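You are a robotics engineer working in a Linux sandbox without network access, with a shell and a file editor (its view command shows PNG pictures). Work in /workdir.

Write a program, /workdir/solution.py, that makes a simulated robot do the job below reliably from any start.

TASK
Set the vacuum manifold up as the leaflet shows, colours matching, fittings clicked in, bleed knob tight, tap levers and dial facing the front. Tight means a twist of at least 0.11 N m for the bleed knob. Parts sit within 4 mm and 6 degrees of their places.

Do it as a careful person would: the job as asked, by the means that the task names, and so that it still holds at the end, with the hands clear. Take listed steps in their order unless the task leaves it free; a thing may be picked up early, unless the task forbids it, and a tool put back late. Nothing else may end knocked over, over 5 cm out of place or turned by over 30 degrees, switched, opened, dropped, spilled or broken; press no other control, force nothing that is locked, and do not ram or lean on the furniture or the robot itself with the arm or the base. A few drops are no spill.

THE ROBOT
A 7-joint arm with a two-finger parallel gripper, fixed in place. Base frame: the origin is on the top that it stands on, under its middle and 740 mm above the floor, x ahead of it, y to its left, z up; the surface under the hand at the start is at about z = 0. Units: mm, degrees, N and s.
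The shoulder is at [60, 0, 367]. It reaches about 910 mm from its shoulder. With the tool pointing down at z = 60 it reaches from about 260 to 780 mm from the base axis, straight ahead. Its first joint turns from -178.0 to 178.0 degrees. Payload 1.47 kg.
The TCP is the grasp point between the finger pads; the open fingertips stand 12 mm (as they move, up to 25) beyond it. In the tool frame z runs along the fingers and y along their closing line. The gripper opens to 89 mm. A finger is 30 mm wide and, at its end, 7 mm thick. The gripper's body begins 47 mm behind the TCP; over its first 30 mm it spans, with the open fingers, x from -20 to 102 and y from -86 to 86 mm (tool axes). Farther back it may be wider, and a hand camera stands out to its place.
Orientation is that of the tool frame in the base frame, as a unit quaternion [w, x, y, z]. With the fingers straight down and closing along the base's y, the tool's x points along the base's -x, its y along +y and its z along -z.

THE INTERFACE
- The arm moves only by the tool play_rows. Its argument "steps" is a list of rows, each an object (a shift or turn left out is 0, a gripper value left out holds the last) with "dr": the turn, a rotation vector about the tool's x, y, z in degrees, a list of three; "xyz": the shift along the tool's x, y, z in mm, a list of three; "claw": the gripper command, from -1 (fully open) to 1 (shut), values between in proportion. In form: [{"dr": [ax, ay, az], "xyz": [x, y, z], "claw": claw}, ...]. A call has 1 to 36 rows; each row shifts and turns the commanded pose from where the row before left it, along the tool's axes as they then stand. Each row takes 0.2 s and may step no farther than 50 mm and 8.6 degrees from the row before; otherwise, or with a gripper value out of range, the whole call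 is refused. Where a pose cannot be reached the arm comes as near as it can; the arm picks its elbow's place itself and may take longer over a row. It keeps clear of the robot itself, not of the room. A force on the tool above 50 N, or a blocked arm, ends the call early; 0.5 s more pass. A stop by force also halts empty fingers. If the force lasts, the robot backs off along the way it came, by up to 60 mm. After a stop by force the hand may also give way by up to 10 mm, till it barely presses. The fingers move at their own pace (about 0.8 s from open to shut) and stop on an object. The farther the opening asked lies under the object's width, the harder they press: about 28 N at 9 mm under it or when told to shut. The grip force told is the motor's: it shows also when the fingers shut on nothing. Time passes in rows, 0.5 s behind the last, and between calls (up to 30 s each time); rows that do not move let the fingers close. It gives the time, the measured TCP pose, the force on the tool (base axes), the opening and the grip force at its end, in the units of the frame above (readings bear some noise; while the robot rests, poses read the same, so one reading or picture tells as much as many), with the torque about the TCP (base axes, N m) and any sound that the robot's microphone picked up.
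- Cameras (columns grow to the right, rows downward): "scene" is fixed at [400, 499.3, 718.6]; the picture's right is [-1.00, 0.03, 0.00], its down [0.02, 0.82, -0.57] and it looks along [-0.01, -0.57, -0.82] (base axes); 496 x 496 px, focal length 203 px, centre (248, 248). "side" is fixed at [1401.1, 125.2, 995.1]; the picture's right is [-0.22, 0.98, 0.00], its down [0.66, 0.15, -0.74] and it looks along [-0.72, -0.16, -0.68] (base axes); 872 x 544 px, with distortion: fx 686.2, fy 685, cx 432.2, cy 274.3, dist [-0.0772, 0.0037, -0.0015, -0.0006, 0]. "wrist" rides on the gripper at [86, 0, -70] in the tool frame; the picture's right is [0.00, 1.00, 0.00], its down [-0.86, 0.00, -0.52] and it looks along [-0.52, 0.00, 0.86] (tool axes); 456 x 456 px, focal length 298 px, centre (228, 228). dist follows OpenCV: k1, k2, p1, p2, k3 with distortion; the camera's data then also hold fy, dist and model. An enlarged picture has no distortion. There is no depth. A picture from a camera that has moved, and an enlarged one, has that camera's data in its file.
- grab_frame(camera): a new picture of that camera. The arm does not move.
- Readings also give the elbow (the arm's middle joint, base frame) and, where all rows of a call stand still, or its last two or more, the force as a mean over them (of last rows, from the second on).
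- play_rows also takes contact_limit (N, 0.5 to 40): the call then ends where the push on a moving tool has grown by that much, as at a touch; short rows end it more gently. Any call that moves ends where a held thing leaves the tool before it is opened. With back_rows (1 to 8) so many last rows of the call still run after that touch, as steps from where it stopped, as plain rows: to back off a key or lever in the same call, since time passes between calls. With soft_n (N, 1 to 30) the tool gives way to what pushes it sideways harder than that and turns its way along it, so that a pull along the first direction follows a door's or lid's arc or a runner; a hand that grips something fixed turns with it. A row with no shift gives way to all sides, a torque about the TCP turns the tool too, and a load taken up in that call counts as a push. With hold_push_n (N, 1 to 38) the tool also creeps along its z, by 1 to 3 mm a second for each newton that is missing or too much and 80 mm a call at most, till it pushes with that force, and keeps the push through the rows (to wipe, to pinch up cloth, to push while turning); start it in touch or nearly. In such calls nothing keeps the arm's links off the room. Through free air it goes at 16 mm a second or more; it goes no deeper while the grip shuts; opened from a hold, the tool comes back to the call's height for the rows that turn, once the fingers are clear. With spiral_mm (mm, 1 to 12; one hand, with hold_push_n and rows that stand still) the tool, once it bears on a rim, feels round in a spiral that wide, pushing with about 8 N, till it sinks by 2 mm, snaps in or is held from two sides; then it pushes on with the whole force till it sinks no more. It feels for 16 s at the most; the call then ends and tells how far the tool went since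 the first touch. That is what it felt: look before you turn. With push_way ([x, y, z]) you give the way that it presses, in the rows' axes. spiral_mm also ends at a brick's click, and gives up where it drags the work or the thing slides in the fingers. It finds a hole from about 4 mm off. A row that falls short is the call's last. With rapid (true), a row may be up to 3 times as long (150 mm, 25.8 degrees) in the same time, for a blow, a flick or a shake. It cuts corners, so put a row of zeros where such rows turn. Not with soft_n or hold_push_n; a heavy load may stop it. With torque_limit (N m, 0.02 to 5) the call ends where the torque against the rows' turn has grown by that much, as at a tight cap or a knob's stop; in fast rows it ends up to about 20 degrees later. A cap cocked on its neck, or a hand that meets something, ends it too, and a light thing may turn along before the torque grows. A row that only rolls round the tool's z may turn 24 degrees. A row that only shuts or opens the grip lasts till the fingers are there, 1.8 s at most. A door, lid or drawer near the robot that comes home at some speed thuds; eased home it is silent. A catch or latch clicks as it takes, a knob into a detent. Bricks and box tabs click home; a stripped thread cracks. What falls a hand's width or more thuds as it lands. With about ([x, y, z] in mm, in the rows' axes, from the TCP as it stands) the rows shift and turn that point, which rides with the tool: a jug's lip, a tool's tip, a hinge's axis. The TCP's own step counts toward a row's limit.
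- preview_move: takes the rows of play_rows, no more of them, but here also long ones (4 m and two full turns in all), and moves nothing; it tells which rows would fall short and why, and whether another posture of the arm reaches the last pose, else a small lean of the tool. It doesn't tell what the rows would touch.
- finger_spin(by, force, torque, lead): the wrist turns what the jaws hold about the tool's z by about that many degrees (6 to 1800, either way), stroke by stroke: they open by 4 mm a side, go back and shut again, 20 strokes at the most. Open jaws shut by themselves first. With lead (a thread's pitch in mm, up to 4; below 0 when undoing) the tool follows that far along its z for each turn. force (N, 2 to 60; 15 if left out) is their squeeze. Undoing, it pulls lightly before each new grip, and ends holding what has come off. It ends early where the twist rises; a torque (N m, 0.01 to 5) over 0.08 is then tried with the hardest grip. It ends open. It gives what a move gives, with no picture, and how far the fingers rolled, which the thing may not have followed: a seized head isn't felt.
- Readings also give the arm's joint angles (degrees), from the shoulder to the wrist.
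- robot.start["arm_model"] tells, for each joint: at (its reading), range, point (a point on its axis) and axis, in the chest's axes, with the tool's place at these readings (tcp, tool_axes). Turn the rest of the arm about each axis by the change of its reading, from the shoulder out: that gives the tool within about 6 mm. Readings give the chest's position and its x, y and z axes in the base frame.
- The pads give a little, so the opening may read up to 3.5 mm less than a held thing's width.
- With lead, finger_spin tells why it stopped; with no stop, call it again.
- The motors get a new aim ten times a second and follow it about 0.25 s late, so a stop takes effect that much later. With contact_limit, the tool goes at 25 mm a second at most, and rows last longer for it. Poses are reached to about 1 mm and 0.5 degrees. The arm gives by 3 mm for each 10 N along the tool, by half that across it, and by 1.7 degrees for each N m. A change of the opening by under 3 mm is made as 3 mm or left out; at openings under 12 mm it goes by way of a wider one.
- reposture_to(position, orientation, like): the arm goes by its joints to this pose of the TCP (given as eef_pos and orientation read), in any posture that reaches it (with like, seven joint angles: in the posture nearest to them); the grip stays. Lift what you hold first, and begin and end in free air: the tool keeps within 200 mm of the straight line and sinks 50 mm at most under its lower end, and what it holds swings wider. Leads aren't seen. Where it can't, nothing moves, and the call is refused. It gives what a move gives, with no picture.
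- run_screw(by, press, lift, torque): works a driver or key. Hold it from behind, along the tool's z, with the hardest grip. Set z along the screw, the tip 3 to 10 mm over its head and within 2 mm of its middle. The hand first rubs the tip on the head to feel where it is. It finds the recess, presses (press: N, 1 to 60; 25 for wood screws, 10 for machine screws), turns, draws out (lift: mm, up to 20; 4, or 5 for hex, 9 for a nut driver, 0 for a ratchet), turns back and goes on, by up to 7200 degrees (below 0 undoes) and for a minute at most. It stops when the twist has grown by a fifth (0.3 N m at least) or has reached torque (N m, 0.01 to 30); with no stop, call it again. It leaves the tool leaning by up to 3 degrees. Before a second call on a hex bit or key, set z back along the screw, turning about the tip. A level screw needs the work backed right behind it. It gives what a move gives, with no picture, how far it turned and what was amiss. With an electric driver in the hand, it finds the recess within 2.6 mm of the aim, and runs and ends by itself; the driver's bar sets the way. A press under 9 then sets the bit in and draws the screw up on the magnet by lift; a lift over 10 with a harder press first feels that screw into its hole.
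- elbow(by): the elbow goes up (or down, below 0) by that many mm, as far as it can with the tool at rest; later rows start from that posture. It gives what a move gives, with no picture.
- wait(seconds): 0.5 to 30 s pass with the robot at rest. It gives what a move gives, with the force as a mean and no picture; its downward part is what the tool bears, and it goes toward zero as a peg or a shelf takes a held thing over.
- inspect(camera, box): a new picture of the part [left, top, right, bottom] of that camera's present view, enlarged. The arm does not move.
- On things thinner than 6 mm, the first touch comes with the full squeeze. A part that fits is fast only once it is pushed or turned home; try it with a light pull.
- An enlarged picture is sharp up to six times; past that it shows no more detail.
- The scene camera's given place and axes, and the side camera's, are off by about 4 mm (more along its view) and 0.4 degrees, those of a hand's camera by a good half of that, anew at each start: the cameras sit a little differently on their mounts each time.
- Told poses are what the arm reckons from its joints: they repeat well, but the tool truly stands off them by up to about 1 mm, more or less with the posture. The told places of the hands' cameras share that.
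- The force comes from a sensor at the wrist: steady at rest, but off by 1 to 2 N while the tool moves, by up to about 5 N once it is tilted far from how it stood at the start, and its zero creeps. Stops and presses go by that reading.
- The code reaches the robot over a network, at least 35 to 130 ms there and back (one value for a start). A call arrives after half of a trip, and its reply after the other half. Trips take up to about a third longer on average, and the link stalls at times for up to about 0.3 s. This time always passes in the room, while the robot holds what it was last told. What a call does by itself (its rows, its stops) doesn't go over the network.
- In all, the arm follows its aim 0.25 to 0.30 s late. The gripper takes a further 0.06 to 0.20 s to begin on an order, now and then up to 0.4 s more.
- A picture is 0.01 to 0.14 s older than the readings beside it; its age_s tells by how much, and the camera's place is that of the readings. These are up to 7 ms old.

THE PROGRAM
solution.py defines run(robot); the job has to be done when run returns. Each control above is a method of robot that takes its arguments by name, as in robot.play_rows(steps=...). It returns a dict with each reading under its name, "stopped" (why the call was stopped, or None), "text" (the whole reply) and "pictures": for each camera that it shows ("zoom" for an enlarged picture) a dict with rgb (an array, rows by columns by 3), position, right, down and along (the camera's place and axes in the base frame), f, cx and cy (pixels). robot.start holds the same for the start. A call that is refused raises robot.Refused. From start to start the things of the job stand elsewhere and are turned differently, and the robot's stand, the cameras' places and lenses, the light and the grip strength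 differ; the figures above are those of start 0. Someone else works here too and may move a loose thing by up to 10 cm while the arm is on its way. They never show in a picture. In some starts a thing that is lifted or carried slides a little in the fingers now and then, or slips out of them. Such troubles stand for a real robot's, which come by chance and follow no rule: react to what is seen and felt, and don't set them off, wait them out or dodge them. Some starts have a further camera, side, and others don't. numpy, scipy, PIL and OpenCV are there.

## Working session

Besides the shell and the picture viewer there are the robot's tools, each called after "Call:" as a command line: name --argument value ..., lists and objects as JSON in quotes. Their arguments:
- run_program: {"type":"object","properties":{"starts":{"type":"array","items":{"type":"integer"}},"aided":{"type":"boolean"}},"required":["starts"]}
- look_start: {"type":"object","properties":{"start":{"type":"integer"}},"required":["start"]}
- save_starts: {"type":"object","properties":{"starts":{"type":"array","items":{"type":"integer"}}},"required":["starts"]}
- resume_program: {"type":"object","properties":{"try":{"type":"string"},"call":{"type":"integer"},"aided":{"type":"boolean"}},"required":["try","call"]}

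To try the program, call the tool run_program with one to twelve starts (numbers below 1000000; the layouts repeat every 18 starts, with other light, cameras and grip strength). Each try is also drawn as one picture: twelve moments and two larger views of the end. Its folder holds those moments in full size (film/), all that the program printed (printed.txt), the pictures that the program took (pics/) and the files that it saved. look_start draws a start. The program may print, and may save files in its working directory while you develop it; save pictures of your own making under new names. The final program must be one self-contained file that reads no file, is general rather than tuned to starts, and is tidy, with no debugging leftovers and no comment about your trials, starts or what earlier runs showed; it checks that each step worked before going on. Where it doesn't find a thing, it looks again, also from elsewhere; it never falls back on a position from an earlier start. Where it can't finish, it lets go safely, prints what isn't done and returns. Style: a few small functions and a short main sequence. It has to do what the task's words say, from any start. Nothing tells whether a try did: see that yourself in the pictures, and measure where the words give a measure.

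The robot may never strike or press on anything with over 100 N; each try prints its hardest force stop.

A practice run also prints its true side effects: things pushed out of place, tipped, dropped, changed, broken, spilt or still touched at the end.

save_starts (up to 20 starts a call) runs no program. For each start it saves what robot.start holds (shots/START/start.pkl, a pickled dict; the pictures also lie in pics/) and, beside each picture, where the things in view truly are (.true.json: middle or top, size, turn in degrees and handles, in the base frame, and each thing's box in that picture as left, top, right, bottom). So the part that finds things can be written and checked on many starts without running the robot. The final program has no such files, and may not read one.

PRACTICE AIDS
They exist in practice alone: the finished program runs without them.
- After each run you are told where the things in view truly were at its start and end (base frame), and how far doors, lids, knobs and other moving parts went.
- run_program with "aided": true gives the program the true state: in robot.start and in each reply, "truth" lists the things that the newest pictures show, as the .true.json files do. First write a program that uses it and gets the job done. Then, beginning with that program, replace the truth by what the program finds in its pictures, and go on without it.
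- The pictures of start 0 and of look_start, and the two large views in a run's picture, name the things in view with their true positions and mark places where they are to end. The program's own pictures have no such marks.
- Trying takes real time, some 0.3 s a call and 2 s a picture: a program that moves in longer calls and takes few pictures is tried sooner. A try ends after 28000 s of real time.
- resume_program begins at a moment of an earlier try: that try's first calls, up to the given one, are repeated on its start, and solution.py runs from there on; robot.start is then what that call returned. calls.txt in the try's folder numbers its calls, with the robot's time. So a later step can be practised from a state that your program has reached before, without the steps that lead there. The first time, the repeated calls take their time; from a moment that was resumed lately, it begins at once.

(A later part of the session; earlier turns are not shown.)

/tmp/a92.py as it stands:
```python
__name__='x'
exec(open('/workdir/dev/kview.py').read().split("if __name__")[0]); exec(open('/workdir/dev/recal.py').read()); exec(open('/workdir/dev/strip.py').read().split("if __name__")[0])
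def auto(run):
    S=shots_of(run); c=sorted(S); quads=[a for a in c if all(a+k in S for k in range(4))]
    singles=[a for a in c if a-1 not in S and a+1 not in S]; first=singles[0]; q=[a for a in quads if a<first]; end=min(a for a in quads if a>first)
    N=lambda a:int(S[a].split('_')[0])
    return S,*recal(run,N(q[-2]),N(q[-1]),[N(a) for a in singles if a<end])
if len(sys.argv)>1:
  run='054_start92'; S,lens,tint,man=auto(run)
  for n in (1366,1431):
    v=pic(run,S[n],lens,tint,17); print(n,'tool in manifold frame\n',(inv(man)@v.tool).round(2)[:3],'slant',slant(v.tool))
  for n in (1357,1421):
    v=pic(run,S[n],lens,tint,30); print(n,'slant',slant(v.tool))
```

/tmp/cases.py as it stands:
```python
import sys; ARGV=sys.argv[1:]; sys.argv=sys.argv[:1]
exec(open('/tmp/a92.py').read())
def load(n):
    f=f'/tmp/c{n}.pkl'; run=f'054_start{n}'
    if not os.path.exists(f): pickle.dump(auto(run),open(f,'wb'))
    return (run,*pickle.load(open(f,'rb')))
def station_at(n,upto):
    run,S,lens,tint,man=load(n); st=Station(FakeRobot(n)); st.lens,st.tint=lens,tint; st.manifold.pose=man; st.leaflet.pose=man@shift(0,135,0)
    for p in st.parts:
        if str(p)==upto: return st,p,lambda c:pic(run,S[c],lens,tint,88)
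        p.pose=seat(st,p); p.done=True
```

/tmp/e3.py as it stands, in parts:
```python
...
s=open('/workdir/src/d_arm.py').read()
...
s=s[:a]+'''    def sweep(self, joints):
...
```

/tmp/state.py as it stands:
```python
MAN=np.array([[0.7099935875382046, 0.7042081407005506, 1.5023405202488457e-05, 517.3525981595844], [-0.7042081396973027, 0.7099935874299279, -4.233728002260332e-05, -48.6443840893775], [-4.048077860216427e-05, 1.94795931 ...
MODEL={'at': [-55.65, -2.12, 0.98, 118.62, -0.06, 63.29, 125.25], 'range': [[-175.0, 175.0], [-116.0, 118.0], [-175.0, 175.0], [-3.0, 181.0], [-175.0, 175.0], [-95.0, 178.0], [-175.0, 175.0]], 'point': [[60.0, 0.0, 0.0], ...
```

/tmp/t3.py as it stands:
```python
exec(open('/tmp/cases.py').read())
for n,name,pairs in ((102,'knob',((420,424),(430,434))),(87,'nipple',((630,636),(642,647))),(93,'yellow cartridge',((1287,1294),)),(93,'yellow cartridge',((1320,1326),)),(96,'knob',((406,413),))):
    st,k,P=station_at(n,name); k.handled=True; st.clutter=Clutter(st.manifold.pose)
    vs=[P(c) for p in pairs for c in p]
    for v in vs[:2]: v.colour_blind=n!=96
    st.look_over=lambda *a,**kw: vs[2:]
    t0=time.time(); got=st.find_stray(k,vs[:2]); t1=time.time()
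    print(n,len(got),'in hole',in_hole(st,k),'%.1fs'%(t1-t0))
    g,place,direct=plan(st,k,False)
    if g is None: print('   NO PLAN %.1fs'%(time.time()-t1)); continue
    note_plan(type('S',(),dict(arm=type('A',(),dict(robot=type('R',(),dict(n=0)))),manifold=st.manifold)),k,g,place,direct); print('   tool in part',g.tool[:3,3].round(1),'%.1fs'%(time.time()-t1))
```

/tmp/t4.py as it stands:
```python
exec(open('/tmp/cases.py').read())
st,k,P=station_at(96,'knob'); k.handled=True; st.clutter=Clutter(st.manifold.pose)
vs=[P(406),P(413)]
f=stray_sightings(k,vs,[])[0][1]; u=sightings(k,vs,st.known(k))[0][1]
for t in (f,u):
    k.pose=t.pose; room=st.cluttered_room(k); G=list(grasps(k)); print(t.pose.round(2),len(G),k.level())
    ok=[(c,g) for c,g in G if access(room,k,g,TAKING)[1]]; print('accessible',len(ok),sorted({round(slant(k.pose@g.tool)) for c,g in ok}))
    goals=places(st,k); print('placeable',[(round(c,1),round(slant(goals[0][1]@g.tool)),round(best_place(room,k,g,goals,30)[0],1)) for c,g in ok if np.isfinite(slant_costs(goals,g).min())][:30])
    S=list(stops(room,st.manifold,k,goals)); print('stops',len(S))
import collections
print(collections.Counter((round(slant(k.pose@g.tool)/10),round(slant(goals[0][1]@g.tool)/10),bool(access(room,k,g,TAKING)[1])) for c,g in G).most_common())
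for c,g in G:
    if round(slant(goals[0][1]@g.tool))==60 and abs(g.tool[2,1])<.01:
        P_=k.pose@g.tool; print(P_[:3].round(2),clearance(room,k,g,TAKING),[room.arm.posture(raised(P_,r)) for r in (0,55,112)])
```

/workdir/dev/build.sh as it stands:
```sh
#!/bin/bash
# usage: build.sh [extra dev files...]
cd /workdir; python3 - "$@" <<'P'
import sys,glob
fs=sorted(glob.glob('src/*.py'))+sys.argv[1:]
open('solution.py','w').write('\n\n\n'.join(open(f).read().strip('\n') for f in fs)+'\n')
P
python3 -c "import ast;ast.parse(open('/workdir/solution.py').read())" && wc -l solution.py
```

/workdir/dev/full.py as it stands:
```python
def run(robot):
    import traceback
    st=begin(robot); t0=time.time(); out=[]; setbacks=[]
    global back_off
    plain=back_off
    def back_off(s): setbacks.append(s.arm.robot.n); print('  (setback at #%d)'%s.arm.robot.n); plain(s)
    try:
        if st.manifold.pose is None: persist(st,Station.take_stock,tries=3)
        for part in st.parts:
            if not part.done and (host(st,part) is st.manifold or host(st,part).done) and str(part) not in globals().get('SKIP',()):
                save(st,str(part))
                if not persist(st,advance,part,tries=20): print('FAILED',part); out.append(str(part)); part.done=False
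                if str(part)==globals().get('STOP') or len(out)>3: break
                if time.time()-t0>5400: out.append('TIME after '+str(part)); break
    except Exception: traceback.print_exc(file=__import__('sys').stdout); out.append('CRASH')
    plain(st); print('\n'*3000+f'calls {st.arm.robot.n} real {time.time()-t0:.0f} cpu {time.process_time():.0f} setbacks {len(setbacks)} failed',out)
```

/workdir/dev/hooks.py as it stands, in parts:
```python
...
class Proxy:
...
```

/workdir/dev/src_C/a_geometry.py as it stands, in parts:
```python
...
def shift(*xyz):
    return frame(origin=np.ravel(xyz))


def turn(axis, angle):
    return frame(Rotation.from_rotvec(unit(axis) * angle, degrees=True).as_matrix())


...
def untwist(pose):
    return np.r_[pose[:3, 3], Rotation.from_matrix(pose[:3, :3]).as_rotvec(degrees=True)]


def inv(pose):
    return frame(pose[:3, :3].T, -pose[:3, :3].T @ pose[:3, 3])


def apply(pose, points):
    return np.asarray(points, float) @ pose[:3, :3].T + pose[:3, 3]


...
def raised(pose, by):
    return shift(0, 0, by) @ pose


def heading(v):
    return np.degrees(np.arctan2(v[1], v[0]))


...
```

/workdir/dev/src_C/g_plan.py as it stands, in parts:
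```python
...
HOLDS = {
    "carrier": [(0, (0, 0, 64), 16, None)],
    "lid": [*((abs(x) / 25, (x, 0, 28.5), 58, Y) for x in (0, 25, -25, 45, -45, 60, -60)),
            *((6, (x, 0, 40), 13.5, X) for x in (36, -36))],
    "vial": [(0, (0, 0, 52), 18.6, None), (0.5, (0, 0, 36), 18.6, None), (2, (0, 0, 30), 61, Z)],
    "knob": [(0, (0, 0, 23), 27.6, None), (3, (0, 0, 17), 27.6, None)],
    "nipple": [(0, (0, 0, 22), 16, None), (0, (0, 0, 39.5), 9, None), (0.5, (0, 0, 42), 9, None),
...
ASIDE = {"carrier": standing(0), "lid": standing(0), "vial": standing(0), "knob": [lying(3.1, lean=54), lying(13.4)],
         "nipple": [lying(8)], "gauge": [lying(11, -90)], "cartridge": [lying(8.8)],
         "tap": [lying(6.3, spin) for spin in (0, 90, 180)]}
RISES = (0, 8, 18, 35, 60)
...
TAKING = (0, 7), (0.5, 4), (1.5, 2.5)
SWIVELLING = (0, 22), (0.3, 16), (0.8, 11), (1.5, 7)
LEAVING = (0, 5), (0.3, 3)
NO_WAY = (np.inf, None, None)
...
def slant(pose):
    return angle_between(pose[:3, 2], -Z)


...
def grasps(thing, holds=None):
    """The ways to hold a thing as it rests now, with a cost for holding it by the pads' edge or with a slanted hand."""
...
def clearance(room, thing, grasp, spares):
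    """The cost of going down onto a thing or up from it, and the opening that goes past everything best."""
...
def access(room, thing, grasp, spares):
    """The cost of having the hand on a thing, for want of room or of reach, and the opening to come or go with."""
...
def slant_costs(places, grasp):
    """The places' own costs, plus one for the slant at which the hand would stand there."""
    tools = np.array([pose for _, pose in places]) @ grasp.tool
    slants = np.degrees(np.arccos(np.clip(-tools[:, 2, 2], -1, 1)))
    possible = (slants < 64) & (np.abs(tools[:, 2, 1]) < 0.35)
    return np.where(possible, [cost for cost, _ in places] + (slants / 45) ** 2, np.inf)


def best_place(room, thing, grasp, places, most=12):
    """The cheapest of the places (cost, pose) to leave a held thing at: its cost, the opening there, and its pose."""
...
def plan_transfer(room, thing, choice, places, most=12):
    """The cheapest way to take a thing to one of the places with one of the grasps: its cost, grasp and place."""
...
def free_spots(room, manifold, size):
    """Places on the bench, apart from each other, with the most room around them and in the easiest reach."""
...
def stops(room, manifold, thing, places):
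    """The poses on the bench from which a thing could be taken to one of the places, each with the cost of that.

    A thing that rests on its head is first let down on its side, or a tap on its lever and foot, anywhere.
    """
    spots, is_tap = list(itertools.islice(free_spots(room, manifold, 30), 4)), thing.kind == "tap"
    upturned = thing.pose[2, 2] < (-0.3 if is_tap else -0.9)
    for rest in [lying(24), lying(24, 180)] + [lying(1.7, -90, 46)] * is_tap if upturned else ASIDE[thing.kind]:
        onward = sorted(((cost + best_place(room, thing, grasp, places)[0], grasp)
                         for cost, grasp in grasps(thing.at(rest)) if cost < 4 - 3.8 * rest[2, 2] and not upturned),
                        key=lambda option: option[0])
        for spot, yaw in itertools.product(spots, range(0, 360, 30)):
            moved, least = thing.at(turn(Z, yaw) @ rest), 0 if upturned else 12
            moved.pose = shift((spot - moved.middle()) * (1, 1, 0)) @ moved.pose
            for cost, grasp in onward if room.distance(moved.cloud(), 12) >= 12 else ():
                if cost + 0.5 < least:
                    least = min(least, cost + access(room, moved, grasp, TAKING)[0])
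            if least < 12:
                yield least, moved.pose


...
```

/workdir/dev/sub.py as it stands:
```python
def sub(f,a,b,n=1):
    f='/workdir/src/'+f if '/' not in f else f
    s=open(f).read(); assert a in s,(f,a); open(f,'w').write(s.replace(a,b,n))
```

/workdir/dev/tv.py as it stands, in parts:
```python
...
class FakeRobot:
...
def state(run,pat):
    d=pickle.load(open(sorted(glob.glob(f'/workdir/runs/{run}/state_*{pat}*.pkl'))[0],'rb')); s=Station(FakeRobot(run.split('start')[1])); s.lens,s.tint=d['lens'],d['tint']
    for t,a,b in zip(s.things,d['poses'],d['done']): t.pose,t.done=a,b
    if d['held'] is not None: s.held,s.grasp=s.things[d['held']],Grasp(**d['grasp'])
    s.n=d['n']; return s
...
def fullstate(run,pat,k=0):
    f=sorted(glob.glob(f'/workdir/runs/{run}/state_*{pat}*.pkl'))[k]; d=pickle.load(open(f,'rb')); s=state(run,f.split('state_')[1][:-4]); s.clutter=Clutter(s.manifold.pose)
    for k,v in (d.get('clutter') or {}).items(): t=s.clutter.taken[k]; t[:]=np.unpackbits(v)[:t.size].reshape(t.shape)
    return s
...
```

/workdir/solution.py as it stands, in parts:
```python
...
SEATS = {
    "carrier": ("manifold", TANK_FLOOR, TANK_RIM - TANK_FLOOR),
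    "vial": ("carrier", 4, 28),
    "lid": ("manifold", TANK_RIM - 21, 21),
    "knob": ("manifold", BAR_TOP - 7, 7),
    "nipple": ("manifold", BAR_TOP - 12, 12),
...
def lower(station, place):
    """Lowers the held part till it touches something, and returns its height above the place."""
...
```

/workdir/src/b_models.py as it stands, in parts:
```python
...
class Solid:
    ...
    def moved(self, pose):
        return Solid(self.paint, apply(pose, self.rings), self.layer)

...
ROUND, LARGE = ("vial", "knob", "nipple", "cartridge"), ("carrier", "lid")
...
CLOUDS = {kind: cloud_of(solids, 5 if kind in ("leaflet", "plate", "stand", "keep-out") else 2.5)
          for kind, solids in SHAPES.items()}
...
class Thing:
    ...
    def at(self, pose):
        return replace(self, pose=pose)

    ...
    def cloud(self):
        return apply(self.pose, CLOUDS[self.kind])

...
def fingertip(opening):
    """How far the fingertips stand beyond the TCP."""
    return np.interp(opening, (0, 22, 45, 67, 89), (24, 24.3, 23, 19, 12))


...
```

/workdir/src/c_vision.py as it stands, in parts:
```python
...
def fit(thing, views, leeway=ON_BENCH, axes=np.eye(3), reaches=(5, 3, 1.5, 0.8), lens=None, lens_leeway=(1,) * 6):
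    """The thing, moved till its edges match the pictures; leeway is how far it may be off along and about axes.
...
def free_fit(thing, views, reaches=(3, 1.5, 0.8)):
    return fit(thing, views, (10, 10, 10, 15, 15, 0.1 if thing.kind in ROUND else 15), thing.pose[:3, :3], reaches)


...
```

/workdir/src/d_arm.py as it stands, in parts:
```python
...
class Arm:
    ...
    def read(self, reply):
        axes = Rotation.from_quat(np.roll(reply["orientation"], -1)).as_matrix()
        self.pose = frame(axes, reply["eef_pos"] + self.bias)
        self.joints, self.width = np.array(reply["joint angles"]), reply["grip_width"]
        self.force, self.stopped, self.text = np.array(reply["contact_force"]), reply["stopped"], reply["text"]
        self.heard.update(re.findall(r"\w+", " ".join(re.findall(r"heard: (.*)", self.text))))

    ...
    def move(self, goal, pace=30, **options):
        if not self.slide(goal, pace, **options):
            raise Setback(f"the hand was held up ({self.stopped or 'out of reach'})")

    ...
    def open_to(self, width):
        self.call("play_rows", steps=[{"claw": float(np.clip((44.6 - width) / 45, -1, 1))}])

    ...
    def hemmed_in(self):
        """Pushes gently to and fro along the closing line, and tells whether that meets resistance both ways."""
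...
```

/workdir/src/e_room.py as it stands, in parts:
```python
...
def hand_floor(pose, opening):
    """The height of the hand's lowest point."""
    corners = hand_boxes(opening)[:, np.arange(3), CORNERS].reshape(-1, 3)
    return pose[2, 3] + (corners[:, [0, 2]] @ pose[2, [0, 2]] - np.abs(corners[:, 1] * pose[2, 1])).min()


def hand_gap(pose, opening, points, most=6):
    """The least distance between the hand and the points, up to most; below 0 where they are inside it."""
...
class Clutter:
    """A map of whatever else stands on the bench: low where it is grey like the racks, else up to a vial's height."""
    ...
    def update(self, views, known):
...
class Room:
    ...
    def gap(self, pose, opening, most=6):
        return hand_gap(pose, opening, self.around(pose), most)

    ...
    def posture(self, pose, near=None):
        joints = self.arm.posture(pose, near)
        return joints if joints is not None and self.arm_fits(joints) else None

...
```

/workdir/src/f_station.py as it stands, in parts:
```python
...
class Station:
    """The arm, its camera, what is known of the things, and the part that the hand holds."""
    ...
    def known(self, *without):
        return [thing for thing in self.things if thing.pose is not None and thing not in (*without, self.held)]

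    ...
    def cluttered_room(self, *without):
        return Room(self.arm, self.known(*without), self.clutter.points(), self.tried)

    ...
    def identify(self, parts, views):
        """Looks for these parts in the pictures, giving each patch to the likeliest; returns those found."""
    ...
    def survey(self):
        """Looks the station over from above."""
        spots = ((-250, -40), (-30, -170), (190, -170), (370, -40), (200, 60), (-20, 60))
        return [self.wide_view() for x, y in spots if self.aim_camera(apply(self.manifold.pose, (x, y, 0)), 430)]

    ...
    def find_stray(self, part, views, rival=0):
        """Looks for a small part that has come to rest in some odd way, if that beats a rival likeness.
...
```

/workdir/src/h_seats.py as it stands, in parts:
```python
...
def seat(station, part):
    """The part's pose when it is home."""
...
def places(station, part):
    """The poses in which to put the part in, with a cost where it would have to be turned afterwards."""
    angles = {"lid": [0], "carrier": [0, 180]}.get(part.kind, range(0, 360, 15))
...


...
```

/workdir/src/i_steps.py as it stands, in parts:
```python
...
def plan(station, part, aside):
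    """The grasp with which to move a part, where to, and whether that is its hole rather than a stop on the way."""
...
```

```bash
cd /workdir; cat > /tmp/t5.py <<'E'
exec(open('/tmp/t4.py').read().split('for t in (f,u)')[0])
k.pose=u.pose; room=st.cluttered_room(k); G=list(grasps(k)); goals=places(st,k)
import collections
print(sorted(collections.Counter((round(slant(k.pose@g.tool)/10),round(slant(goals[0][1]@g.tool)/10),bool(access(room,k,g,TAKING)[1]),bool(np.isfinite(slant_costs(goals,g).min()))) for c,g in G).items()))
t0=time.time(); print(plan_transfer(room,k,G,goals),time.time()-t0)
E
OMP_NUM_THREADS=1 python3 -u /tmp/t5.py | tail -32 | cut -c1-1500
```

```text
[((0, 9, False, False), 8), ((0, 9, True, False), 32), ((1, 8, False, False), 46), ((1, 8, True, False), 58), ((1, 9, False, False), 16), ((1, 9, True, False), 64), ((1, 10, False, False), 2), ((1, 10, True, False), 102), ((2, 8, False, False), 55), ((2, 8, True, False), 69), ((2, 9, False, False), 7), ((2, 9, True, False), 33), ((2, 10, False, False), 1), ((2, 10, True, False), 31), ((2, 11, True, False), 92), ((3, 6, False, True), 84), ((3, 12, False, False), 4), ((3, 12, True, False), 80), ((4, 5, False, True), 84), ((4, 13, False, False), 4), ((4, 13, True, False), 80), ((5, 4, False, True), 32), ((5, 5, False, True), 46), ((5, 14, False, False), 4), ((5, 14, True, False), 74), ((6, 3, False, True), 32), ((6, 15, False, False), 2), ((6, 15, True, False), 30)]
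(inf, None, None) 0.05630350112915039
```

```bash
cd /workdir; python3 - <<'E'
exec(open('dev/sub.py').read())
sub('c_vision.py','''    return fit(thing, views, (10, 10, 10, 15, 15, 0.1 if thing.kind in ROUND else 15), thing.pose[:3, :3], reaches)
''','''    """Fits a thing in all six ways; a round one is given its x uppermost, as in its resting poses."""
    is_round = thing.kind in ROUND
    pose = fit(thing, views, (10, 10, 10, 15, 15, 0.1 if is_round else 15), thing.pose[:3, :3], reaches).pose
    return thing.at(pose @ turn(Z, heading(pose[2]) * is_round))
''')
E
OMP_NUM_THREADS=1 python3 -u /tmp/t3.py
```

```text
    stray knob 0.88 [ 62.7 -59.6  42.9] lean 106
102 4 in hole False 2.2s
   NO PLAN 36.4s
    stray nipple 0.79 [-59.2 -54.6  41. ] lean 89
87 4 in hole False 0.7s
nipple #0 direct slants 60 29 w 9 23  lik 0.00 at [-39. -67.  41.]
   tool in part [19.3 -0.  49.5] 2.1s
    stray yellow cartridge 0.79 [-37.9   0.1 143.6] lean 8
93 2 in hole False 1.2s
yellow cartridge #0 direct slants 6 6 w 17.4 31.4  lik 0.00 at [-39.   5. 179.]
   tool in part [ 0.9  0.9 51.2] 3.7s
    stray yellow cartridge 0.78 [-37.3  -0.  144.2] lean 12
93 2 in hole False 1.2s
yellow cartridge #0 direct slants 4 11 w 17.4 31.4  lik 0.00 at [-40.   7. 179.]
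   tool in part [11.8  3.8 49. ] 2.9s
    stray knob 0.80 [ 161.4 -150.1   12.4] lean 92
96 2 in hole False 0.6s
knob #0 DETOUR slants 8 30 w 27.6 41.6  lik 0.00 at [ 154. -138.   12.]
   tool in part [15.5 -0.  24.7] 27.0s
```

```bash
cd /workdir; cat > /tmp/t6.py <<'E'
exec(open('/tmp/cases.py').read())
st,k,P=station_at(102,'knob'); k.handled=True; st.clutter=Clutter(st.manifold.pose)
vs=[P(c) for c in (420,424,430,434)]; st.look_over=lambda *a,**kw: vs[2:]; st.find_stray(k,vs[:2])
room=st.cluttered_room(k); S=list(stops(room,st.manifold,k,places(st,k))); print(len(S),min(c for c,_ in S))
for hold in [(0,(0,0,23),27.6,None),(0,(0,0,17),27.6,None)]+[(5,(0,0,z),14,None) for z in (10,7,4,0)]+[(5,(0,0,3),7.6,None),(5,(0,0,-2),7.6,None),(5,(0,0,26),27.6,None)]:
    G=list(grasps(k,[hold])); ok=[(c,g) for c,g in G if access(room,k,g,TAKING)[1]]
    c,g,pl=plan_transfer(room,k,ok,S,30)
    print(hold,len(G),len(ok),c,None if g is None else (round(slant(k.pose@g.tool)),(g.tool@shift(0,0,fingertip(g.width)))[:3,3].round(1),g.wide,round(slant(pl@g.tool))))
E
OMP_NUM_THREADS=1 python3 -u /tmp/t6.py
```

```text
    stray knob 0.84 [ 62.6 -59.5  42.9] lean 105
94 1.6823362037358818
(0, (0, 0, 23), 27.6, None) 1042 0 inf None
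(0, (0, 0, 17), 27.6, None) 1086 0 inf None
(5, (0, 0, 10), 14, None) 0 0 inf None
(5, (0, 0, 7), 14, None) 100 0 inf None
(5, (0, 0, 4), 14, None) 220 3 12.27346630722307 (0, array([-8.4, -0. , -4. ]), 28, 15)
(5, (0, 0, 0), 14, None) 496 20 11.625416598161276 (0, array([-8.4, -0. , -8. ]), 28, 15)
(5, (0, 0, 3), 7.6, None) 20 0 inf None
(5, (0, 0, -2), 7.6, None) 280 18 11.516680455199431 (0, array([ -8.4,  -0. , -10. ]), 21.6, 15)
(5, (0, 0, 26), 27.6, None) 1004 0 inf None
```

```bash
cd /workdir; sed -i 's/^for hold in .*/for hold in [(5,(0,0,z),14,None) for z in (6,5,4.5,2,1,-1,-3,-4)]:/' /tmp/t6.py; OMP_NUM_THREADS=1 python3 -u /tmp/t6.py
```

```text
    stray knob 0.84 [ 62.6 -59.5  42.9] lean 105
94 1.6823362037358818
(5, (0, 0, 6), 14, None) 140 1 12.946354596053713 (0, array([-8.4, -0. , -2. ]), 28, 15)
(5, (0, 0, 5), 14, None) 178 3 12.552781230531536 (0, array([-8.4, -0. , -3. ]), 28, 15)
(5, (0, 0, 4.5), 14, None) 220 3 12.402198766718826 (0, array([-8.4, -0. , -3.5]), 28, 15)
(5, (0, 0, 2), 14, None) 370 7 11.903286392003272 (0, array([-8.4, -0. , -6. ]), 28, 15)
(5, (0, 0, 1), 14, None) 422 15 11.774263722952423 (0, array([-8.4, -0. , -7. ]), 28, 15)
(5, (0, 0, -1), 14, None) 564 35 11.538204604406756 (0, array([-8.4, -0. , -9. ]), 28, 15)
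(5, (0, 0, -3), 14, None) 690 57 11.14158454868129 (0, array([-6.8, -0. , -5.3]), 28, 15)
(5, (0, 0, -4), 14, None) 754 65 11.086603496942988 (0, array([-6.8, -0. , -6.3]), 28, 15)
```

```bash
cd /workdir; python3 - <<'E'
exec(open('dev/sub.py').read())
sub('g_plan.py','''"knob": [(0, (0, 0, 23), 27.6, None), (3, (0, 0, 17), 27.6, None)],''','''"knob": [(0, (0, 0, 23), 27.6, None), (3, (0, 0, 17), 27.6, None), (7, (0, 0, 5), 14, None)],''')
E
cp /tmp/cases.py /tmp/a92.py dev/; sed -i "s#/tmp/a92.py#/workdir/dev/a92.py#" dev/cases.py
cat > dev/mkstate.py <<'E'
"mkstate.py start upto -> /tmp/state.py for dev/again.py (resume of a clean run 054)"
exec(open('/workdir/dev/cases.py').read())
n=int(ARGV[0]); run,S,lens,tint,man=load(n)
f=json.load(open(sorted(glob.glob(f'/workdir/runs/{run}/pics/*wrist.json'))[0]))['f']
open('/tmp/state.py','w').write(f'MAN=np.array({man.tolist()})\nLENS=np.array({lens.tolist()})\nTINT=np.array({np.array(tint).tolist()})\nFOCAL={f}\nUPTO={ARGV[1]!r}\nMODEL={FakeRobot(n).start["arm_model"]!r}\n')
print(f)
E
cat > dev/again.py <<'E'
def begin(robot):
    p=Proxy(robot); p.start=dict(robot.start,arm_model=MODEL,pictures={'wrist':{'f':FOCAL}})
    st=Station(p); st.lens,st.tint=LENS,TINT; st.manifold.pose=MAN; st.leaflet.pose=MAN@shift(0,135,0)
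    for part in st.parts:
        part.pose=seat(st,part); part.handled=True
        if str(part)==UPTO: break
        part.done=True
    PRE(st,part)
    views=st.survey()
    st.leaflet.pose=fit(st.leaflet,views,(40,30,.05,.02,.02,5),reaches=(70,50,30,20,10,5,2)).pose
    st.identify([q for q in st.parts if q.pose is None],views); st.clutter=Clutter(MAN); st.clutter.update(views,st.known())
    print('missing',[str(q) for q in st.parts if q.pose is None]); return st
E
OMP_NUM_THREADS=1 python3 dev/mkstate.py 102 knob; ls runs/054_start102/pics | head -3
cat > /tmp/r.py <<'E'
STOP='gauge'
def PRE(st,part):
    a=st.arm; a.open_to(37.6); a.move(raised(a.pose,20),5); a.move(raised(a.pose,40)); a.open_to(88)
E
dev/build.sh dev/hooks.py dev/full.py dev/again.py /tmp/state.py /tmp/r.py
```

```text
298.0
000_scene.json
000_scene.png
000_side.json
2070 solution.py
```

Call:
resume_program --try "054_start102" --call 413

```text
start 102: the program ran to its end; ended at 1271 s after 394 calls; force stops 0; side effects: none; picture: runs/057_start102/film.png
truly, at the start (base frame, mm): vial carrier middle [241.0, 88.0, 38.0], turned 41.0 degrees; manifold lid middle [307.0, 21.0, 22.0], turned 48.0 degrees; red vial middle [677.0, -449.0, 30.0], turned -154.0 degrees; yellow vial middle [601.0, -375.0, 30.0], turned -20.0 degrees; green vial middle [750.0, -350.0, 30.0], turned -150.0 degrees; blue vial middle [360.0, -251.0, 30.0], turned 70.0 degrees; red tap middle [710.0, -197.0, 28.0], turned -43.0 degrees; red cartridge middle [825.0, -218.0, 9.0], turned 69.0 degrees; yellow tap middle [674.0, -235.0, 28.0], turned -43.0 degrees; yellow cartridge middle [505.0, -446.0, 9.0], turned -137.0 degrees; green tap middle [638.0, -273.0, 28.0], turned -43.0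 degrees; green cartridge middle [832.0, -173.0, 9.0], turned 14.0 degrees; blue tap middle [602.0, -311.0, 28.0], turned -43.0 degrees; blue cartridge middle [566.0, 13.0, 9.0], turned -134.0 degrees; brass hose nipple middle [291.0, -194.0, 8.0], turned 159.0 degrees; small dial gauge middle [481.0, -410.0, 11.0], turned -168.0 degrees
truly, at the end (base frame, mm): vial carrier middle [517.0, -48.0, 55.0], turned 135.0 degrees; manifold lid middle [517.0, -48.0, 99.0], turned -45.0 degrees; red vial middle [460.0, 8.0, 51.0], turned 144.0 degrees; yellow vial middle [492.0, -23.0, 51.0], turned 58.0 degrees; green vial middle [543.0, -73.0, 51.0], turned 107.0 degrees; blue vial middle [574.0, -105.0, 51.0], turned 143.0 degrees; red tap middle [710.0, -197.0, 28.0], turned -43.0 degrees; red cartridge middle [825.0, -218.0, 9.0], turned 69.0 degrees; yellow tap middle [674.0, -235.0, 28.0], turned -43.0 degrees; yellow cartridge middle [505.0, -446.0, 9.0], turned -137.0 degrees; green tap middle [638.0, -273.0, 28.0], turned -43.0 degrees; green cartridge middle [832.0, -173.0, 9.0], turned 14.0 degrees; blue tap middle [602.0, -311.0, 28.0], turned -43.0 degrees; blue cartridge middle [566.0, 13.0, 9.0], turned -134.0 degrees; brass hose nipple middle [425.0, -47.0, 45.0], turned -105.0 degrees; small dial gauge middle [472.0, -94.0, 53.0], turned -45.0 degrees













































































































































































































































































































































































































































































































































































































































































































































































































































































































































































































































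
































































































































































































































































































































































































































































































































































































































































































































































































































































































































































































































































































































































































































































































































































































































































































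calls 394 real 766 cpu 385 setbacks 8 failed ['knob']
```

```bash
cd /workdir; cp dev/final_C.py solution.py; grep -v '^$' runs/057_start102/printed.txt | grep -v '^      \.' | cut -c1-190 | head -90; ls runs/057_start102 | head -40
```

```text
missing []
    seen [ 1.8  3.   4.2  5.3 -3.5  0. ] lik 0.25 2
    stray knob 0.89 [ 62.5 -58.9  42.6] lean 106
Setback: the knob does not stand in its hole.
  (setback at #61)
  host manifold [0.5 0.5 0.2] lik 0.74 2
Setback: the fingers cannot get at the knob.
  (setback at #82)
  host manifold [-1.6 -0.5  0.2] lik 0.70 2
Setback: the fingers cannot get at the knob.
  (setback at #100)
  host manifold [-0.2 -0.  -0. ] lik 0.70 2
Setback: the fingers cannot get at the knob.
  (setback at #117)
  host manifold [ 0.2  0.3 -0.1] lik 0.71 2
Setback: the fingers cannot get at the knob.
  (setback at #134)
  host manifold [-0.2 -0.3  0.1] lik 0.70 2
Setback: the fingers cannot get at the knob.
  (setback at #151)
  host manifold [ 0.1  0.2 -0. ] lik 0.71 2
Setback: the fingers cannot get at the knob.
  (setback at #168)
  host manifold [-0.1 -0.1 -0. ] lik 0.70 2
Setback: the fingers cannot get at the knob.
  (setback at #185)
FAILED knob
  host manifold [0.6 0.3 0. ] lik 0.81 2
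nipple #201 direct slants 38 52 w 9 23  lik 0.86 at [ -60. -263.    8.]
    hover lik 0.82 shown 1.00
    held 0.54 SLID [-0.1  1.1  0.9] 0.69
    down [ 0.3  0.3 11.2] F [-2.7  1.4 -0.2] w 9.2 row 5: touch
    down [-0.9 -0.3  0.7] F [-2.   1.1 -0.2] w 9.2 row 6: touch
    probe went 1.9 dF 7.4
    seen [-0.6  1.   0.4 -0.3  0.4 -0. ] lik 0.82 2
    pushed to 0.1 lean [ 0. -0.  0.] SNAP
    seen [-0.6  0.9 -0.9 -0.5  0.5 -0. ] lik 0.80 2
  host manifold [-1.1  1.8  0.4] lik 0.63 2
gauge #283 direct slants 30 60 w 40 54  lik 0.80 at [ 226. -288.   11.]
    hover lik 0.73 shown 1.00
    held 0.57 
    down [-0.3 -0.5 10.3] F [-3.7  1.4  0.5] w 40.1 row 4: touch
    down [-0.3 -1.9  0.5] F [-3.2  1.   0.3] w 40.1 row 6: touch
    probe went 1.4 dF 9.3
    seen [   0.8   -0.3    0.2    2.1    1.1 -135. ] lik 0.67 2
    turned [ 0.3 -0.3  0.1] F [-0.9  1.1  0.5] w 22.1 
    seen [  0.2   1.2   1.2   1.   -3.5 144.6] lik 0.77 2
    turned [ 0.3 -0.8 -0.4] F [-2.   0.1  3.4] w 22.1 
    seen [-1.1 -0.8  0.6  0.2  2.4 -1.4] lik 0.77 2
    pushed to 0.1 lean [ 0. -0.  0.] SNAP
    seen [-1.  -1.2 -0.7 -0.   2.4 -1.3] lik 0.77 2
calls 394 real 766 cpu 385 setbacks 8 failed ['knob']
calls.txt
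film
film.png
k0052_seen_knob.pkl
k0071_host_manifold.pkl
k0092_host_manifold.pkl
k0109_host_manifold.pkl
k0126_host_manifold.pkl
k0143_host_manifold.pkl
k0160_host_manifold.pkl
k0177_host_manifold.pkl
k0194_host_manifold.pkl
k0207_hover_nipple.pkl
k0217_held_nipple.pkl
k0242_seen_nipple.pkl
k0267_seen_nipple.pkl
k0274_host_manifold.pkl
k0292_hover_gauge.pkl
k0303_held_gauge.pkl
k0329_seen_gauge.pkl
k0352_seen_gauge.pkl
k0372_seen_gauge.pkl
k0392_seen_gauge.pkl
pics
printed.txt
solution.py
state_0043_knob.pkl
state_0187_nipple.pkl
state_0217_nipple_over.pkl
state_0267_gauge.pkl
state_0303_gauge_over.pkl
v001_knob_seen.jpg
v002_knob_seen.jpg
v003_nipple_hover.jpg
v004_nipple_held.jpg
v005_nipple_seen.jpg
v006_nipple_seen.jpg
v007_nipple_seen.jpg
v008_nipple_seen.jpg
v009_gauge_hover.jpg
```

```bash
cd /workdir; cat > /tmp/t7.py <<'E'
exec(open('/workdir/dev/cases.py').read())
st=fullstate('057_start102','nipple'); k=st.part('knob'); P0=k.pose; M=st.manifold.pose
print(apply(inv(M),P0[:3,3]),(inv(M)@P0)[:3,2])
room=st.cluttered_room(k)
for z in (5,3,1,-1,-3):
    G=list(grasps(k,[(5,(0,0,z),14,None)])); out=[]
    for c,g in G:
        if access(room,k,g,TAKING)[1]:
            zs=np.arange(0,14,.5); L=apply(inv(g.tool),np.outer(zs,Z)); cov=zs[(np.abs(L[:,0])<15)&(L[:,2]<fingertip(14))]
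            out.append((round(c+access(room,k,g,TAKING)[0],1),round(slant(k.pose@g.tool)),float(cov.max()) if len(cov) else None))
    print(z,len(G),[(float(a),b,c) for a,b,c in sorted(out,key=lambda o:o[0])][:14])
for c,g in grasps(k,[(5,(0,0,5),14,None)]):
    if slant(k.pose@g.tool)<2:
        p=k.pose@g.tool; print((inv(M)@p)[:3,[0,3]].T.round(1).tolist(),[round(hand_gap(p,28,t.cloud()),1) for t in (st.manifold,st.part('lid'))],room.gap(p,28),room.posture(p) is not None)
E
OMP_NUM_THREADS=1 python3 -u /tmp/t7.py
```

```text
[ 63.5  -59.99  42.68] [ 0.11  0.95 -0.28]
5 198 [(8.3, 0, 10.0), (10.2, 60, 11.0), (13.1, 60, 11.0)]
3 280 [(7.6, 0, 8.0), (8.2, 0, 8.0), (9.7, 52, 9.0), (9.7, 60, 9.0), (11.8, 60, 9.0), (13.6, 53, 9.0), (14.4, 60, 9.0)]
1 416 [(7.1, 0, 6.0), (7.2, 0, 6.0), (8.1, 0, 12.0), (9.0, 45, 7.5), (9.1, 45, 7.5), (9.3, 52, 7.0), (9.5, 60, 7.0), (10.5, 46, 7.5), (10.6, 46, 7.5), (11.1, 53, 7.0), (11.1, 60, 7.0), (11.2, 60, 7.0), (11.8, 52, 7.0), (12.2, 45, 7.5)]
-1 570 [(6.7, 0, 10.0), (6.9, 0, 4.0), (7.0, 0, 4.0), (8.4, 38, 6.0), (8.5, 38, 6.0), (8.6, 45, 5.5), (8.8, 45, 5.5), (9.0, 52, 5.0), (9.0, 12, 4.0), (9.3, 60, 5.0), (9.6, 38, 6.0), (9.7, 38, 6.0), (9.7, 52, 5.0), (9.8, 46, 5.5)]
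-3 690 [(6.5, 0, 8.0), (6.7, 0, 2.0), (6.8, 0, 2.0), (7.4, 8, 11.5), (7.4, 8, 11.5), (7.9, 8, 2.0), (8.1, 38, 4.0), (8.2, 12, 2.0), (8.3, 38, 4.0), (8.3, 0, 12.5), (8.4, 0, 8.0), (8.4, 45, 3.5), (8.6, 45, 3.5), (8.7, 38, 4.0)]
[[0.1, 1.0, -0.0], [62.9, -65.2, 54.5]] [np.float64(-3.2), np.float64(-0.3)] -3.218271255493164 True
[[0.1, 1.0, -0.0], [62.9, -65.2, 59.5]] [np.float64(1.5), np.float64(-0.3)] -0.3277873992919922 True
[[-0.1, -1.0, 0.0], [62.9, -65.2, 54.5]] [np.float64(-3.2), np.float64(3.4)] -3.218271255493164 True
[[-0.1, -1.0, 0.0], [62.9, -65.2, 59.5]] [np.float64(1.5), np.float64(3.4)] 1.492655977995497 True
```

```bash
cd /workdir; cat > /tmp/t8.py <<'E'
exec(open('/workdir/dev/cases.py').read())
st=fullstate('057_start102','nipple'); k=st.part('knob'); k.handled=True; k.done=False
room=st.cluttered_room(k); t0=time.time(); S=list(stops(room,st.manifold,k,places(st,k))); print(len(S),sorted(round(float(c),1) for c,_ in S)[:40],time.time()-t0)
print([s.round() for s in itertools.islice(free_spots(room,st.manifold,30),4)])
G=[(c,g) for c,g in grasps(k,[HOLDS['knob'][2]]) if access(room,k,g,TAKING)[1]]
for c,g in G: print(c,access(room,k,g,TAKING),np.sort(slant_costs(S,g))[:3],best_place(room,k,g,S,30)[:2])
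t0=time.time(); print(plan(st,k,False),time.time()-t0)
print(untwist(inv(k.pose)@k.pose), k.pose.round(2))
E
OMP_NUM_THREADS=1 python3 -u /tmp/t8.py
```

```text
88 [1.7, 1.7, 1.7, 1.7, 1.8, 1.8, 1.8, 1.8, 1.8, 1.8, 1.8, 1.8, 1.8, 1.8, 1.9, 1.9, 1.9, 1.9, 2.0, 2.0, 2.0, 2.0, 2.0, 2.0, 2.1, 2.2, 2.2, 2.2, 2.2, 2.2, 2.2, 2.3, 2.3, 2.3, 2.4, 2.4, 2.5, 2.5, 2.5, 2.5] 19.764121770858765
[array([ 384., -311.,   -0.]), array([359., 177.,   0.]), array([328., 103.,   0.]), array([ 469., -310.,   -0.])]
10.211111111111112 (np.float64(2.031281978245108), 28) [inf inf inf] (inf, None)
10.71095069565635 (np.float64(4.42987960390932), 22) [inf inf inf] (inf, None)
8.333333333333332 (np.float64(2.0000317686557954), 28) [3.04 3.04 3.05] (inf, None)
(None, None, True) 34.523505449295044
[0. 0. 0. 0. 0. 0.] [[   0.22    0.63    0.75  519.68]
 [   0.18   -0.78    0.6  -135.02]
 [   0.96   -0.     -0.28   42.65]
 [   0.      0.      0.      1.  ]]
```

```bash
cd /workdir; python3 - <<'E'
exec(open('dev/sub.py').read())
sub('g_plan.py','LEAVING = (0, 5), (0.3, 3)','LEAVING = (0, 5), (0.3, 3), (1.5, 8)')
E
OMP_NUM_THREADS=1 python3 -u /tmp/t8.py | cut -c1-200
```

```text
88 [1.7, 1.7, 1.7, 1.7, 1.8, 1.8, 1.8, 1.8, 1.8, 1.8, 1.8, 1.8, 1.8, 1.8, 1.9, 1.9, 1.9, 1.9, 2.0, 2.0, 2.0, 2.0, 2.0, 2.0, 2.1, 2.2, 2.2, 2.2, 2.2, 2.2, 2.2, 2.3, 2.3, 2.3, 2.4, 2.4, 2.5, 2.5, 2.5, 2
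[array([ 384., -311.,   -0.]), array([359., 177.,   0.]), array([328., 103.,   0.]), array([ 469., -310.,   -0.])]
10.211111111111112 (np.float64(2.031281978245108), 28) [inf inf inf] (inf, None)
10.71095069565635 (np.float64(4.42987960390932), 22) [inf inf inf] (inf, None)
8.333333333333332 (np.float64(2.0000317686557954), 28) [3.04 3.04 3.05] (inf, None)
(None, None, True) 34.507631063461304
[0. 0. 0. 0. 0. 0.] [[   0.22    0.63    0.75  519.68]
 [   0.18   -0.78    0.6  -135.02]
 [   0.96   -0.     -0.28   42.65]
 [   0.      0.      0.      1.  ]]
```

```bash
cd /workdir; cat > /tmp/t9.py <<'E'
exec(open('/workdir/dev/cases.py').read())
st=fullstate('057_start102','nipple'); k=st.part('knob'); k.handled=True; k.done=False
room=st.cluttered_room(k)
G=[(c,g) for c,g in grasps(k,[HOLDS['knob'][2]]) if access(room,k,g,TAKING)[1]]; g=G[-1][1]; print(g.tool.round(2))
for rest in ASIDE['knob']:
    t=k.at(shift(384,-311,0)@turn(Z,0)@rest); p=t.pose@g.tool
    print('slant',slant(p),'floor',hand_floor(p,14),hand_floor(p,24),'gap',room.gap(p,24),[[round(float(hand_gap(inv(t.pose)@raised(p,r),o,CLOUDS['knob'],1)),1) for r in RISES] for o in (20,24,30)],clearance(room,t,g,LEAVING))
E
OMP_NUM_THREADS=1 python3 -u /tmp/t9.py | cut -c1-300
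```

```text
[[-0.28 -0.   -0.96 14.64]
 [ 0.   -1.    0.   -0.  ]
 [-0.96  0.    0.28 -9.72]
 [ 0.    0.    0.    1.  ]]
slant 52.3648209526764 floor -38.80254368484428 -38.80254368484428 gap 6 [[1.0, -1.5, -0.1, 1.0, 1.0], [1.0, -0.7, 1.0, 1.0, 1.0], [1.0, 1.0, 1.0, 1.0, 1.0]] (inf, None)
slant 16.364820953932497 floor 0.5992163564213193 0.60299061884038 gap 6 [[1.0, 1.0, 1.0, 1.0, 1.0], [1.0, 1.0, 1.0, 1.0, 1.0], [1.0, 1.0, 1.0, 1.0, 1.0]] (inf, None)
```

```bash
cd /workdir; python3 - <<'E'
exec(open('dev/sub.py').read())
sub('g_plan.py','LEAVING = (0, 5), (0.3, 3), (1.5, 8)','LEAVING = (0, 5), (0.3, 3)')
sub('g_plan.py','yield least, moved.pose','yield least, raised(moved.pose, 1.5)')
E
OMP_NUM_THREADS=1 python3 -u /tmp/t8.py | cut -c1-200 | sed -n 3,6p
dev/state.sh runs/057_start102/state_0187_nipple.pkl; cat > /tmp/r.py <<'E'
STOP='knob'
E
dev/build.sh dev/hooks.py dev/full.py /tmp/state.py /tmp/r.py; grep -n "" runs/057_start102/calls.txt | sed -n '1p;598,604p'
```

```text
10.211111111111112 (np.float64(2.031281978245108), 28) [inf inf inf] (inf, None)
10.71095069565635 (np.float64(4.42987960390932), 22) [inf inf inf] (inf, None)
8.333333333333332 (np.float64(2.0000317686557954), 28) [3.04 3.04 3.05] (np.float64(4.8212633269047664), 24)
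(Grasp(tool=array([[-0.28, -0.  , -0.96, 14.64],
runs/057_start102/state_0187_nipple.pkl
2049 solution.py
1:1 0.8 s play_rows
598:598 942.0 s inspect
599:599 973.5 s play_rows
600:600 974.3 s play_rows
601:601 975.1 s play_rows
602:602 976.4 s reposture_to
603:603 977.5 s wait
604:604 977.6 s inspect
```

```bash
cd /workdir; OMP_NUM_THREADS=1 python3 dev/mkstate.py 102 knob; cat > /tmp/r.py <<'E'
STOP='red tap'
def PRE(st,part):
    a=st.arm; a.open_to(37.6); a.move(raised(a.pose,20),5); a.move(raised(a.pose,40)); a.open_to(88)
MISS={'nipple':(9,2,0),'gauge':(-9,0,0),'tap':(0,-4.5,0)}
plain_enters=enters
def enters(station,place,aside):
    kind=station.held.kind
    if kind in MISS:
        off=station.manifold.pose[:3,:3]@np.array(MISS.pop(kind),float); print('  MISSING ON PURPOSE')
        station.arm.move(shift(off)@raised(place@station.grasp.tool,SEATS[kind][2]+5),5,contact_limit=7); lower(station,place)
        if kind!='tap': print('  hemmed',station.arm.hemmed_in())
        return True
    return plain_enters(station,place,aside)
E
dev/build.sh dev/hooks.py dev/full.py dev/again.py /tmp/state.py /tmp/r.py; sed -i "s/print('\\\\n'\*3000+/print(/" solution.py; sed -i "s/print('\\\\n'\*3000+/print('.'*3000+/" dev/full.py; grep -n "calls {st" solution.py | cut -c1-80
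```

```text
298.0
2080 solution.py
2043:    plain(st); print(f'calls {st.arm.robot.n} real {time.time()-t0:.0f} cpu
```

Call:
resume_program --try "054_start102" --call 413

```text
start 102: the program ran to its end; ended at 3570 s after 1897 calls; force stops 0; side effects: none; picture: runs/058_start102/film.png
truly, at the start (base frame, mm): vial carrier middle [241.0, 88.0, 38.0], turned 41.0 degrees; manifold lid middle [307.0, 21.0, 22.0], turned 48.0 degrees; red vial middle [677.0, -449.0, 30.0], turned -154.0 degrees; yellow vial middle [601.0, -375.0, 30.0], turned -20.0 degrees; green vial middle [750.0, -350.0, 30.0], turned -150.0 degrees; blue vial middle [360.0, -251.0, 30.0], turned 70.0 degrees; red tap middle [710.0, -197.0, 28.0], turned -43.0 degrees; red cartridge middle [825.0, -218.0, 9.0], turned 69.0 degrees; yellow tap middle [674.0, -235.0, 28.0], turned -43.0 degrees; yellow cartridge middle [505.0, -446.0, 9.0], turned -137.0 degrees; green tap middle [638.0, -273.0, 28.0], turned -43.0 degrees; green cartridge middle [832.0, -173.0, 9.0], turned 14.0 degrees; blue tap middle [602.0, -311.0, 28.0], turned -43.0 degrees; blue cartridge middle [566.0, 13.0, 9.0], turned -134.0 degrees; brass hose nipple middle [291.0, -194.0, 8.0], turned 159.0 degrees; small dial gauge middle [481.0, -410.0, 11.0], turned -168.0 degrees
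truly, at the end (base frame, mm): vial carrier middle [517.0, -48.0, 55.0], turned 135.0 degrees; manifold lid middle [517.0, -47.0, 99.0], turned -45.0 degrees; red tap middle [395.0, -319.0, 7.0], turned -90.0 degrees; red cartridge middle [825.0, -218.0, 9.0], turned 69.0 degrees; yellow tap middle [674.0, -235.0, 28.0], turned -43.0 degrees; yellow cartridge middle [505.0, -446.0, 9.0], turned -137.0 degrees; green tap middle [638.0, -273.0, 28.0], turned -43.0 degrees; green cartridge middle [832.0, -173.0, 9.0], turned 14.0 degrees; blue tap middle [602.0, -311.0, 28.0], turned -43.0 degrees; blue cartridge middle [566.0, 13.0, 9.0], turned -134.0 degrees; brass hose nipple middle [426.0, -46.0, 45.0], turned -146.0 degrees; small dial gauge middle [466.0, -85.0, 64.0], turned -180.0 degrees; bleed knob middle [519.0, -139.0, 41.0], turned 112.0 degrees; valve part block middle [429.0, -166.0, 9.0], turned -51.0 degrees; vial block middle [617.0, -210.0, 9.0], turned -45.0 degrees; manifold tank middle [502.0, -63.0, 49.0], turned -45.0 degrees
tback: the fingers cannot get at the gauge.
  (setback at #1328)
  host manifold [ 1.5  0.6 -0. ] lik 0.54 2
    seen [ -5.7   2.8   2.8   6.9   1.4 125.7] lik 0.40 2
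    stray gauge 0.67 [ 33.3 -41.8  23.9] lean 27
Setback: the fingers cannot get at the gauge.
  (setback at #1501)
  host manifold [-0.2  0.1  0. ] lik 0.54 2
    stray gauge 0.75 [ 15.9 -38.1  25.7] lean 7
Setback: the fingers cannot get at the gauge.
  (setback at #1535)
  host manifold [ 0.4 -0.1  0. ] lik 0.53 2
Setback: the fingers cannot get at the gauge.
  (setback at #1556)
  host manifold [-1.8 -0.7 -0. ] lik 0.54 2
Setback: the fingers cannot get at the gauge.
  (setback at #1573)
  host manifold [0.1 0.1 0. ] lik 0.55 2
Setback: the fingers cannot get at the gauge.
  (setback at #1590)
FAILED gauge
  host lid [ 0.7 -1.  -0.2] lik 0.96 2
red tap #1610 direct slants 0 0 w 22 36  lik 0.86 at [242.  28.  27.]
    hover lik 0.78 shown 1.00
    held 0.76 
  MISSING ON PURPOSE
    down [ 0.  -4.7  8.4] F [-1.3  1.5  0.7] w 22.4 row 4: touch
    seen [ 0.   0.8  1.6 -0.9 -2.5 26.1] lik 0.16 2
Setback: the red tap is not seen in its hole.
  (setback at #1641)
  host lid [1.3 1.1 0.1] lik 0.95 2
    seen [-2.4 -0.3  4.   8.7  5.8 82.9] lik 0.18 2
red tap #1688 DETOUR slants 0 0 w 22 36  lik 0.85 at [-187.   36.    6.]
    hover lik 0.85 shown 1.00
    held 0.35 SLID [-0.4  2.6 -1.6] 0.59
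  host lid [ 0.1 -1.4 -0.1] lik 0.91 2
red tap #1729 DETOUR slants 0 0 w 22 36  lik 0.89 at [ 105. -280.    5.]
    hover lik 0.83 shown 1.00
  host lid [-1.3  1.4  0.1] lik 0.96 2
red tap #1761 DETOUR slants 0 0 w 22 36  lik 0.88 at [ 104. -280.    5.]
    hover lik 0.86 shown 1.00
  host lid [-0.2  0.1 -0. ] lik 0.97 2
Setback: the fingers cannot get at the red tap.
  (setback at #1791)
  host lid [ 0.1 -1.2  0. ] lik 0.96 2
Setback: the fingers cannot get at the red tap.
  (setback at #1808)
  host lid [-0.2 -0.   0.1] lik 0.93 2
Setback: the fingers cannot get at the red tap.
  (setback at #1825)
  host lid [ 0.2  0.  -0.1] lik 0.94 2
Setback: the fingers cannot get at the red tap.
  (setback at #1842)
  host lid [-0.1 -0.2 -0. ] lik 0.95 2
Setback: the fingers cannot get at the red tap.
  (setback at #1859)
  host lid [ 0.1  0.1 -0. ] lik 0.94 2
Setback: the fingers cannot get at the red tap.
  (setback at #1876)
  host lid [-0.2  0.3  0.2] lik 0.94 2
Setback: the fingers cannot get at the red tap.
  (setback at #1893)
FAILED red tap
calls 1897 real 2495 cpu 696 setbacks 22 failed ['gauge', 'red tap']
```

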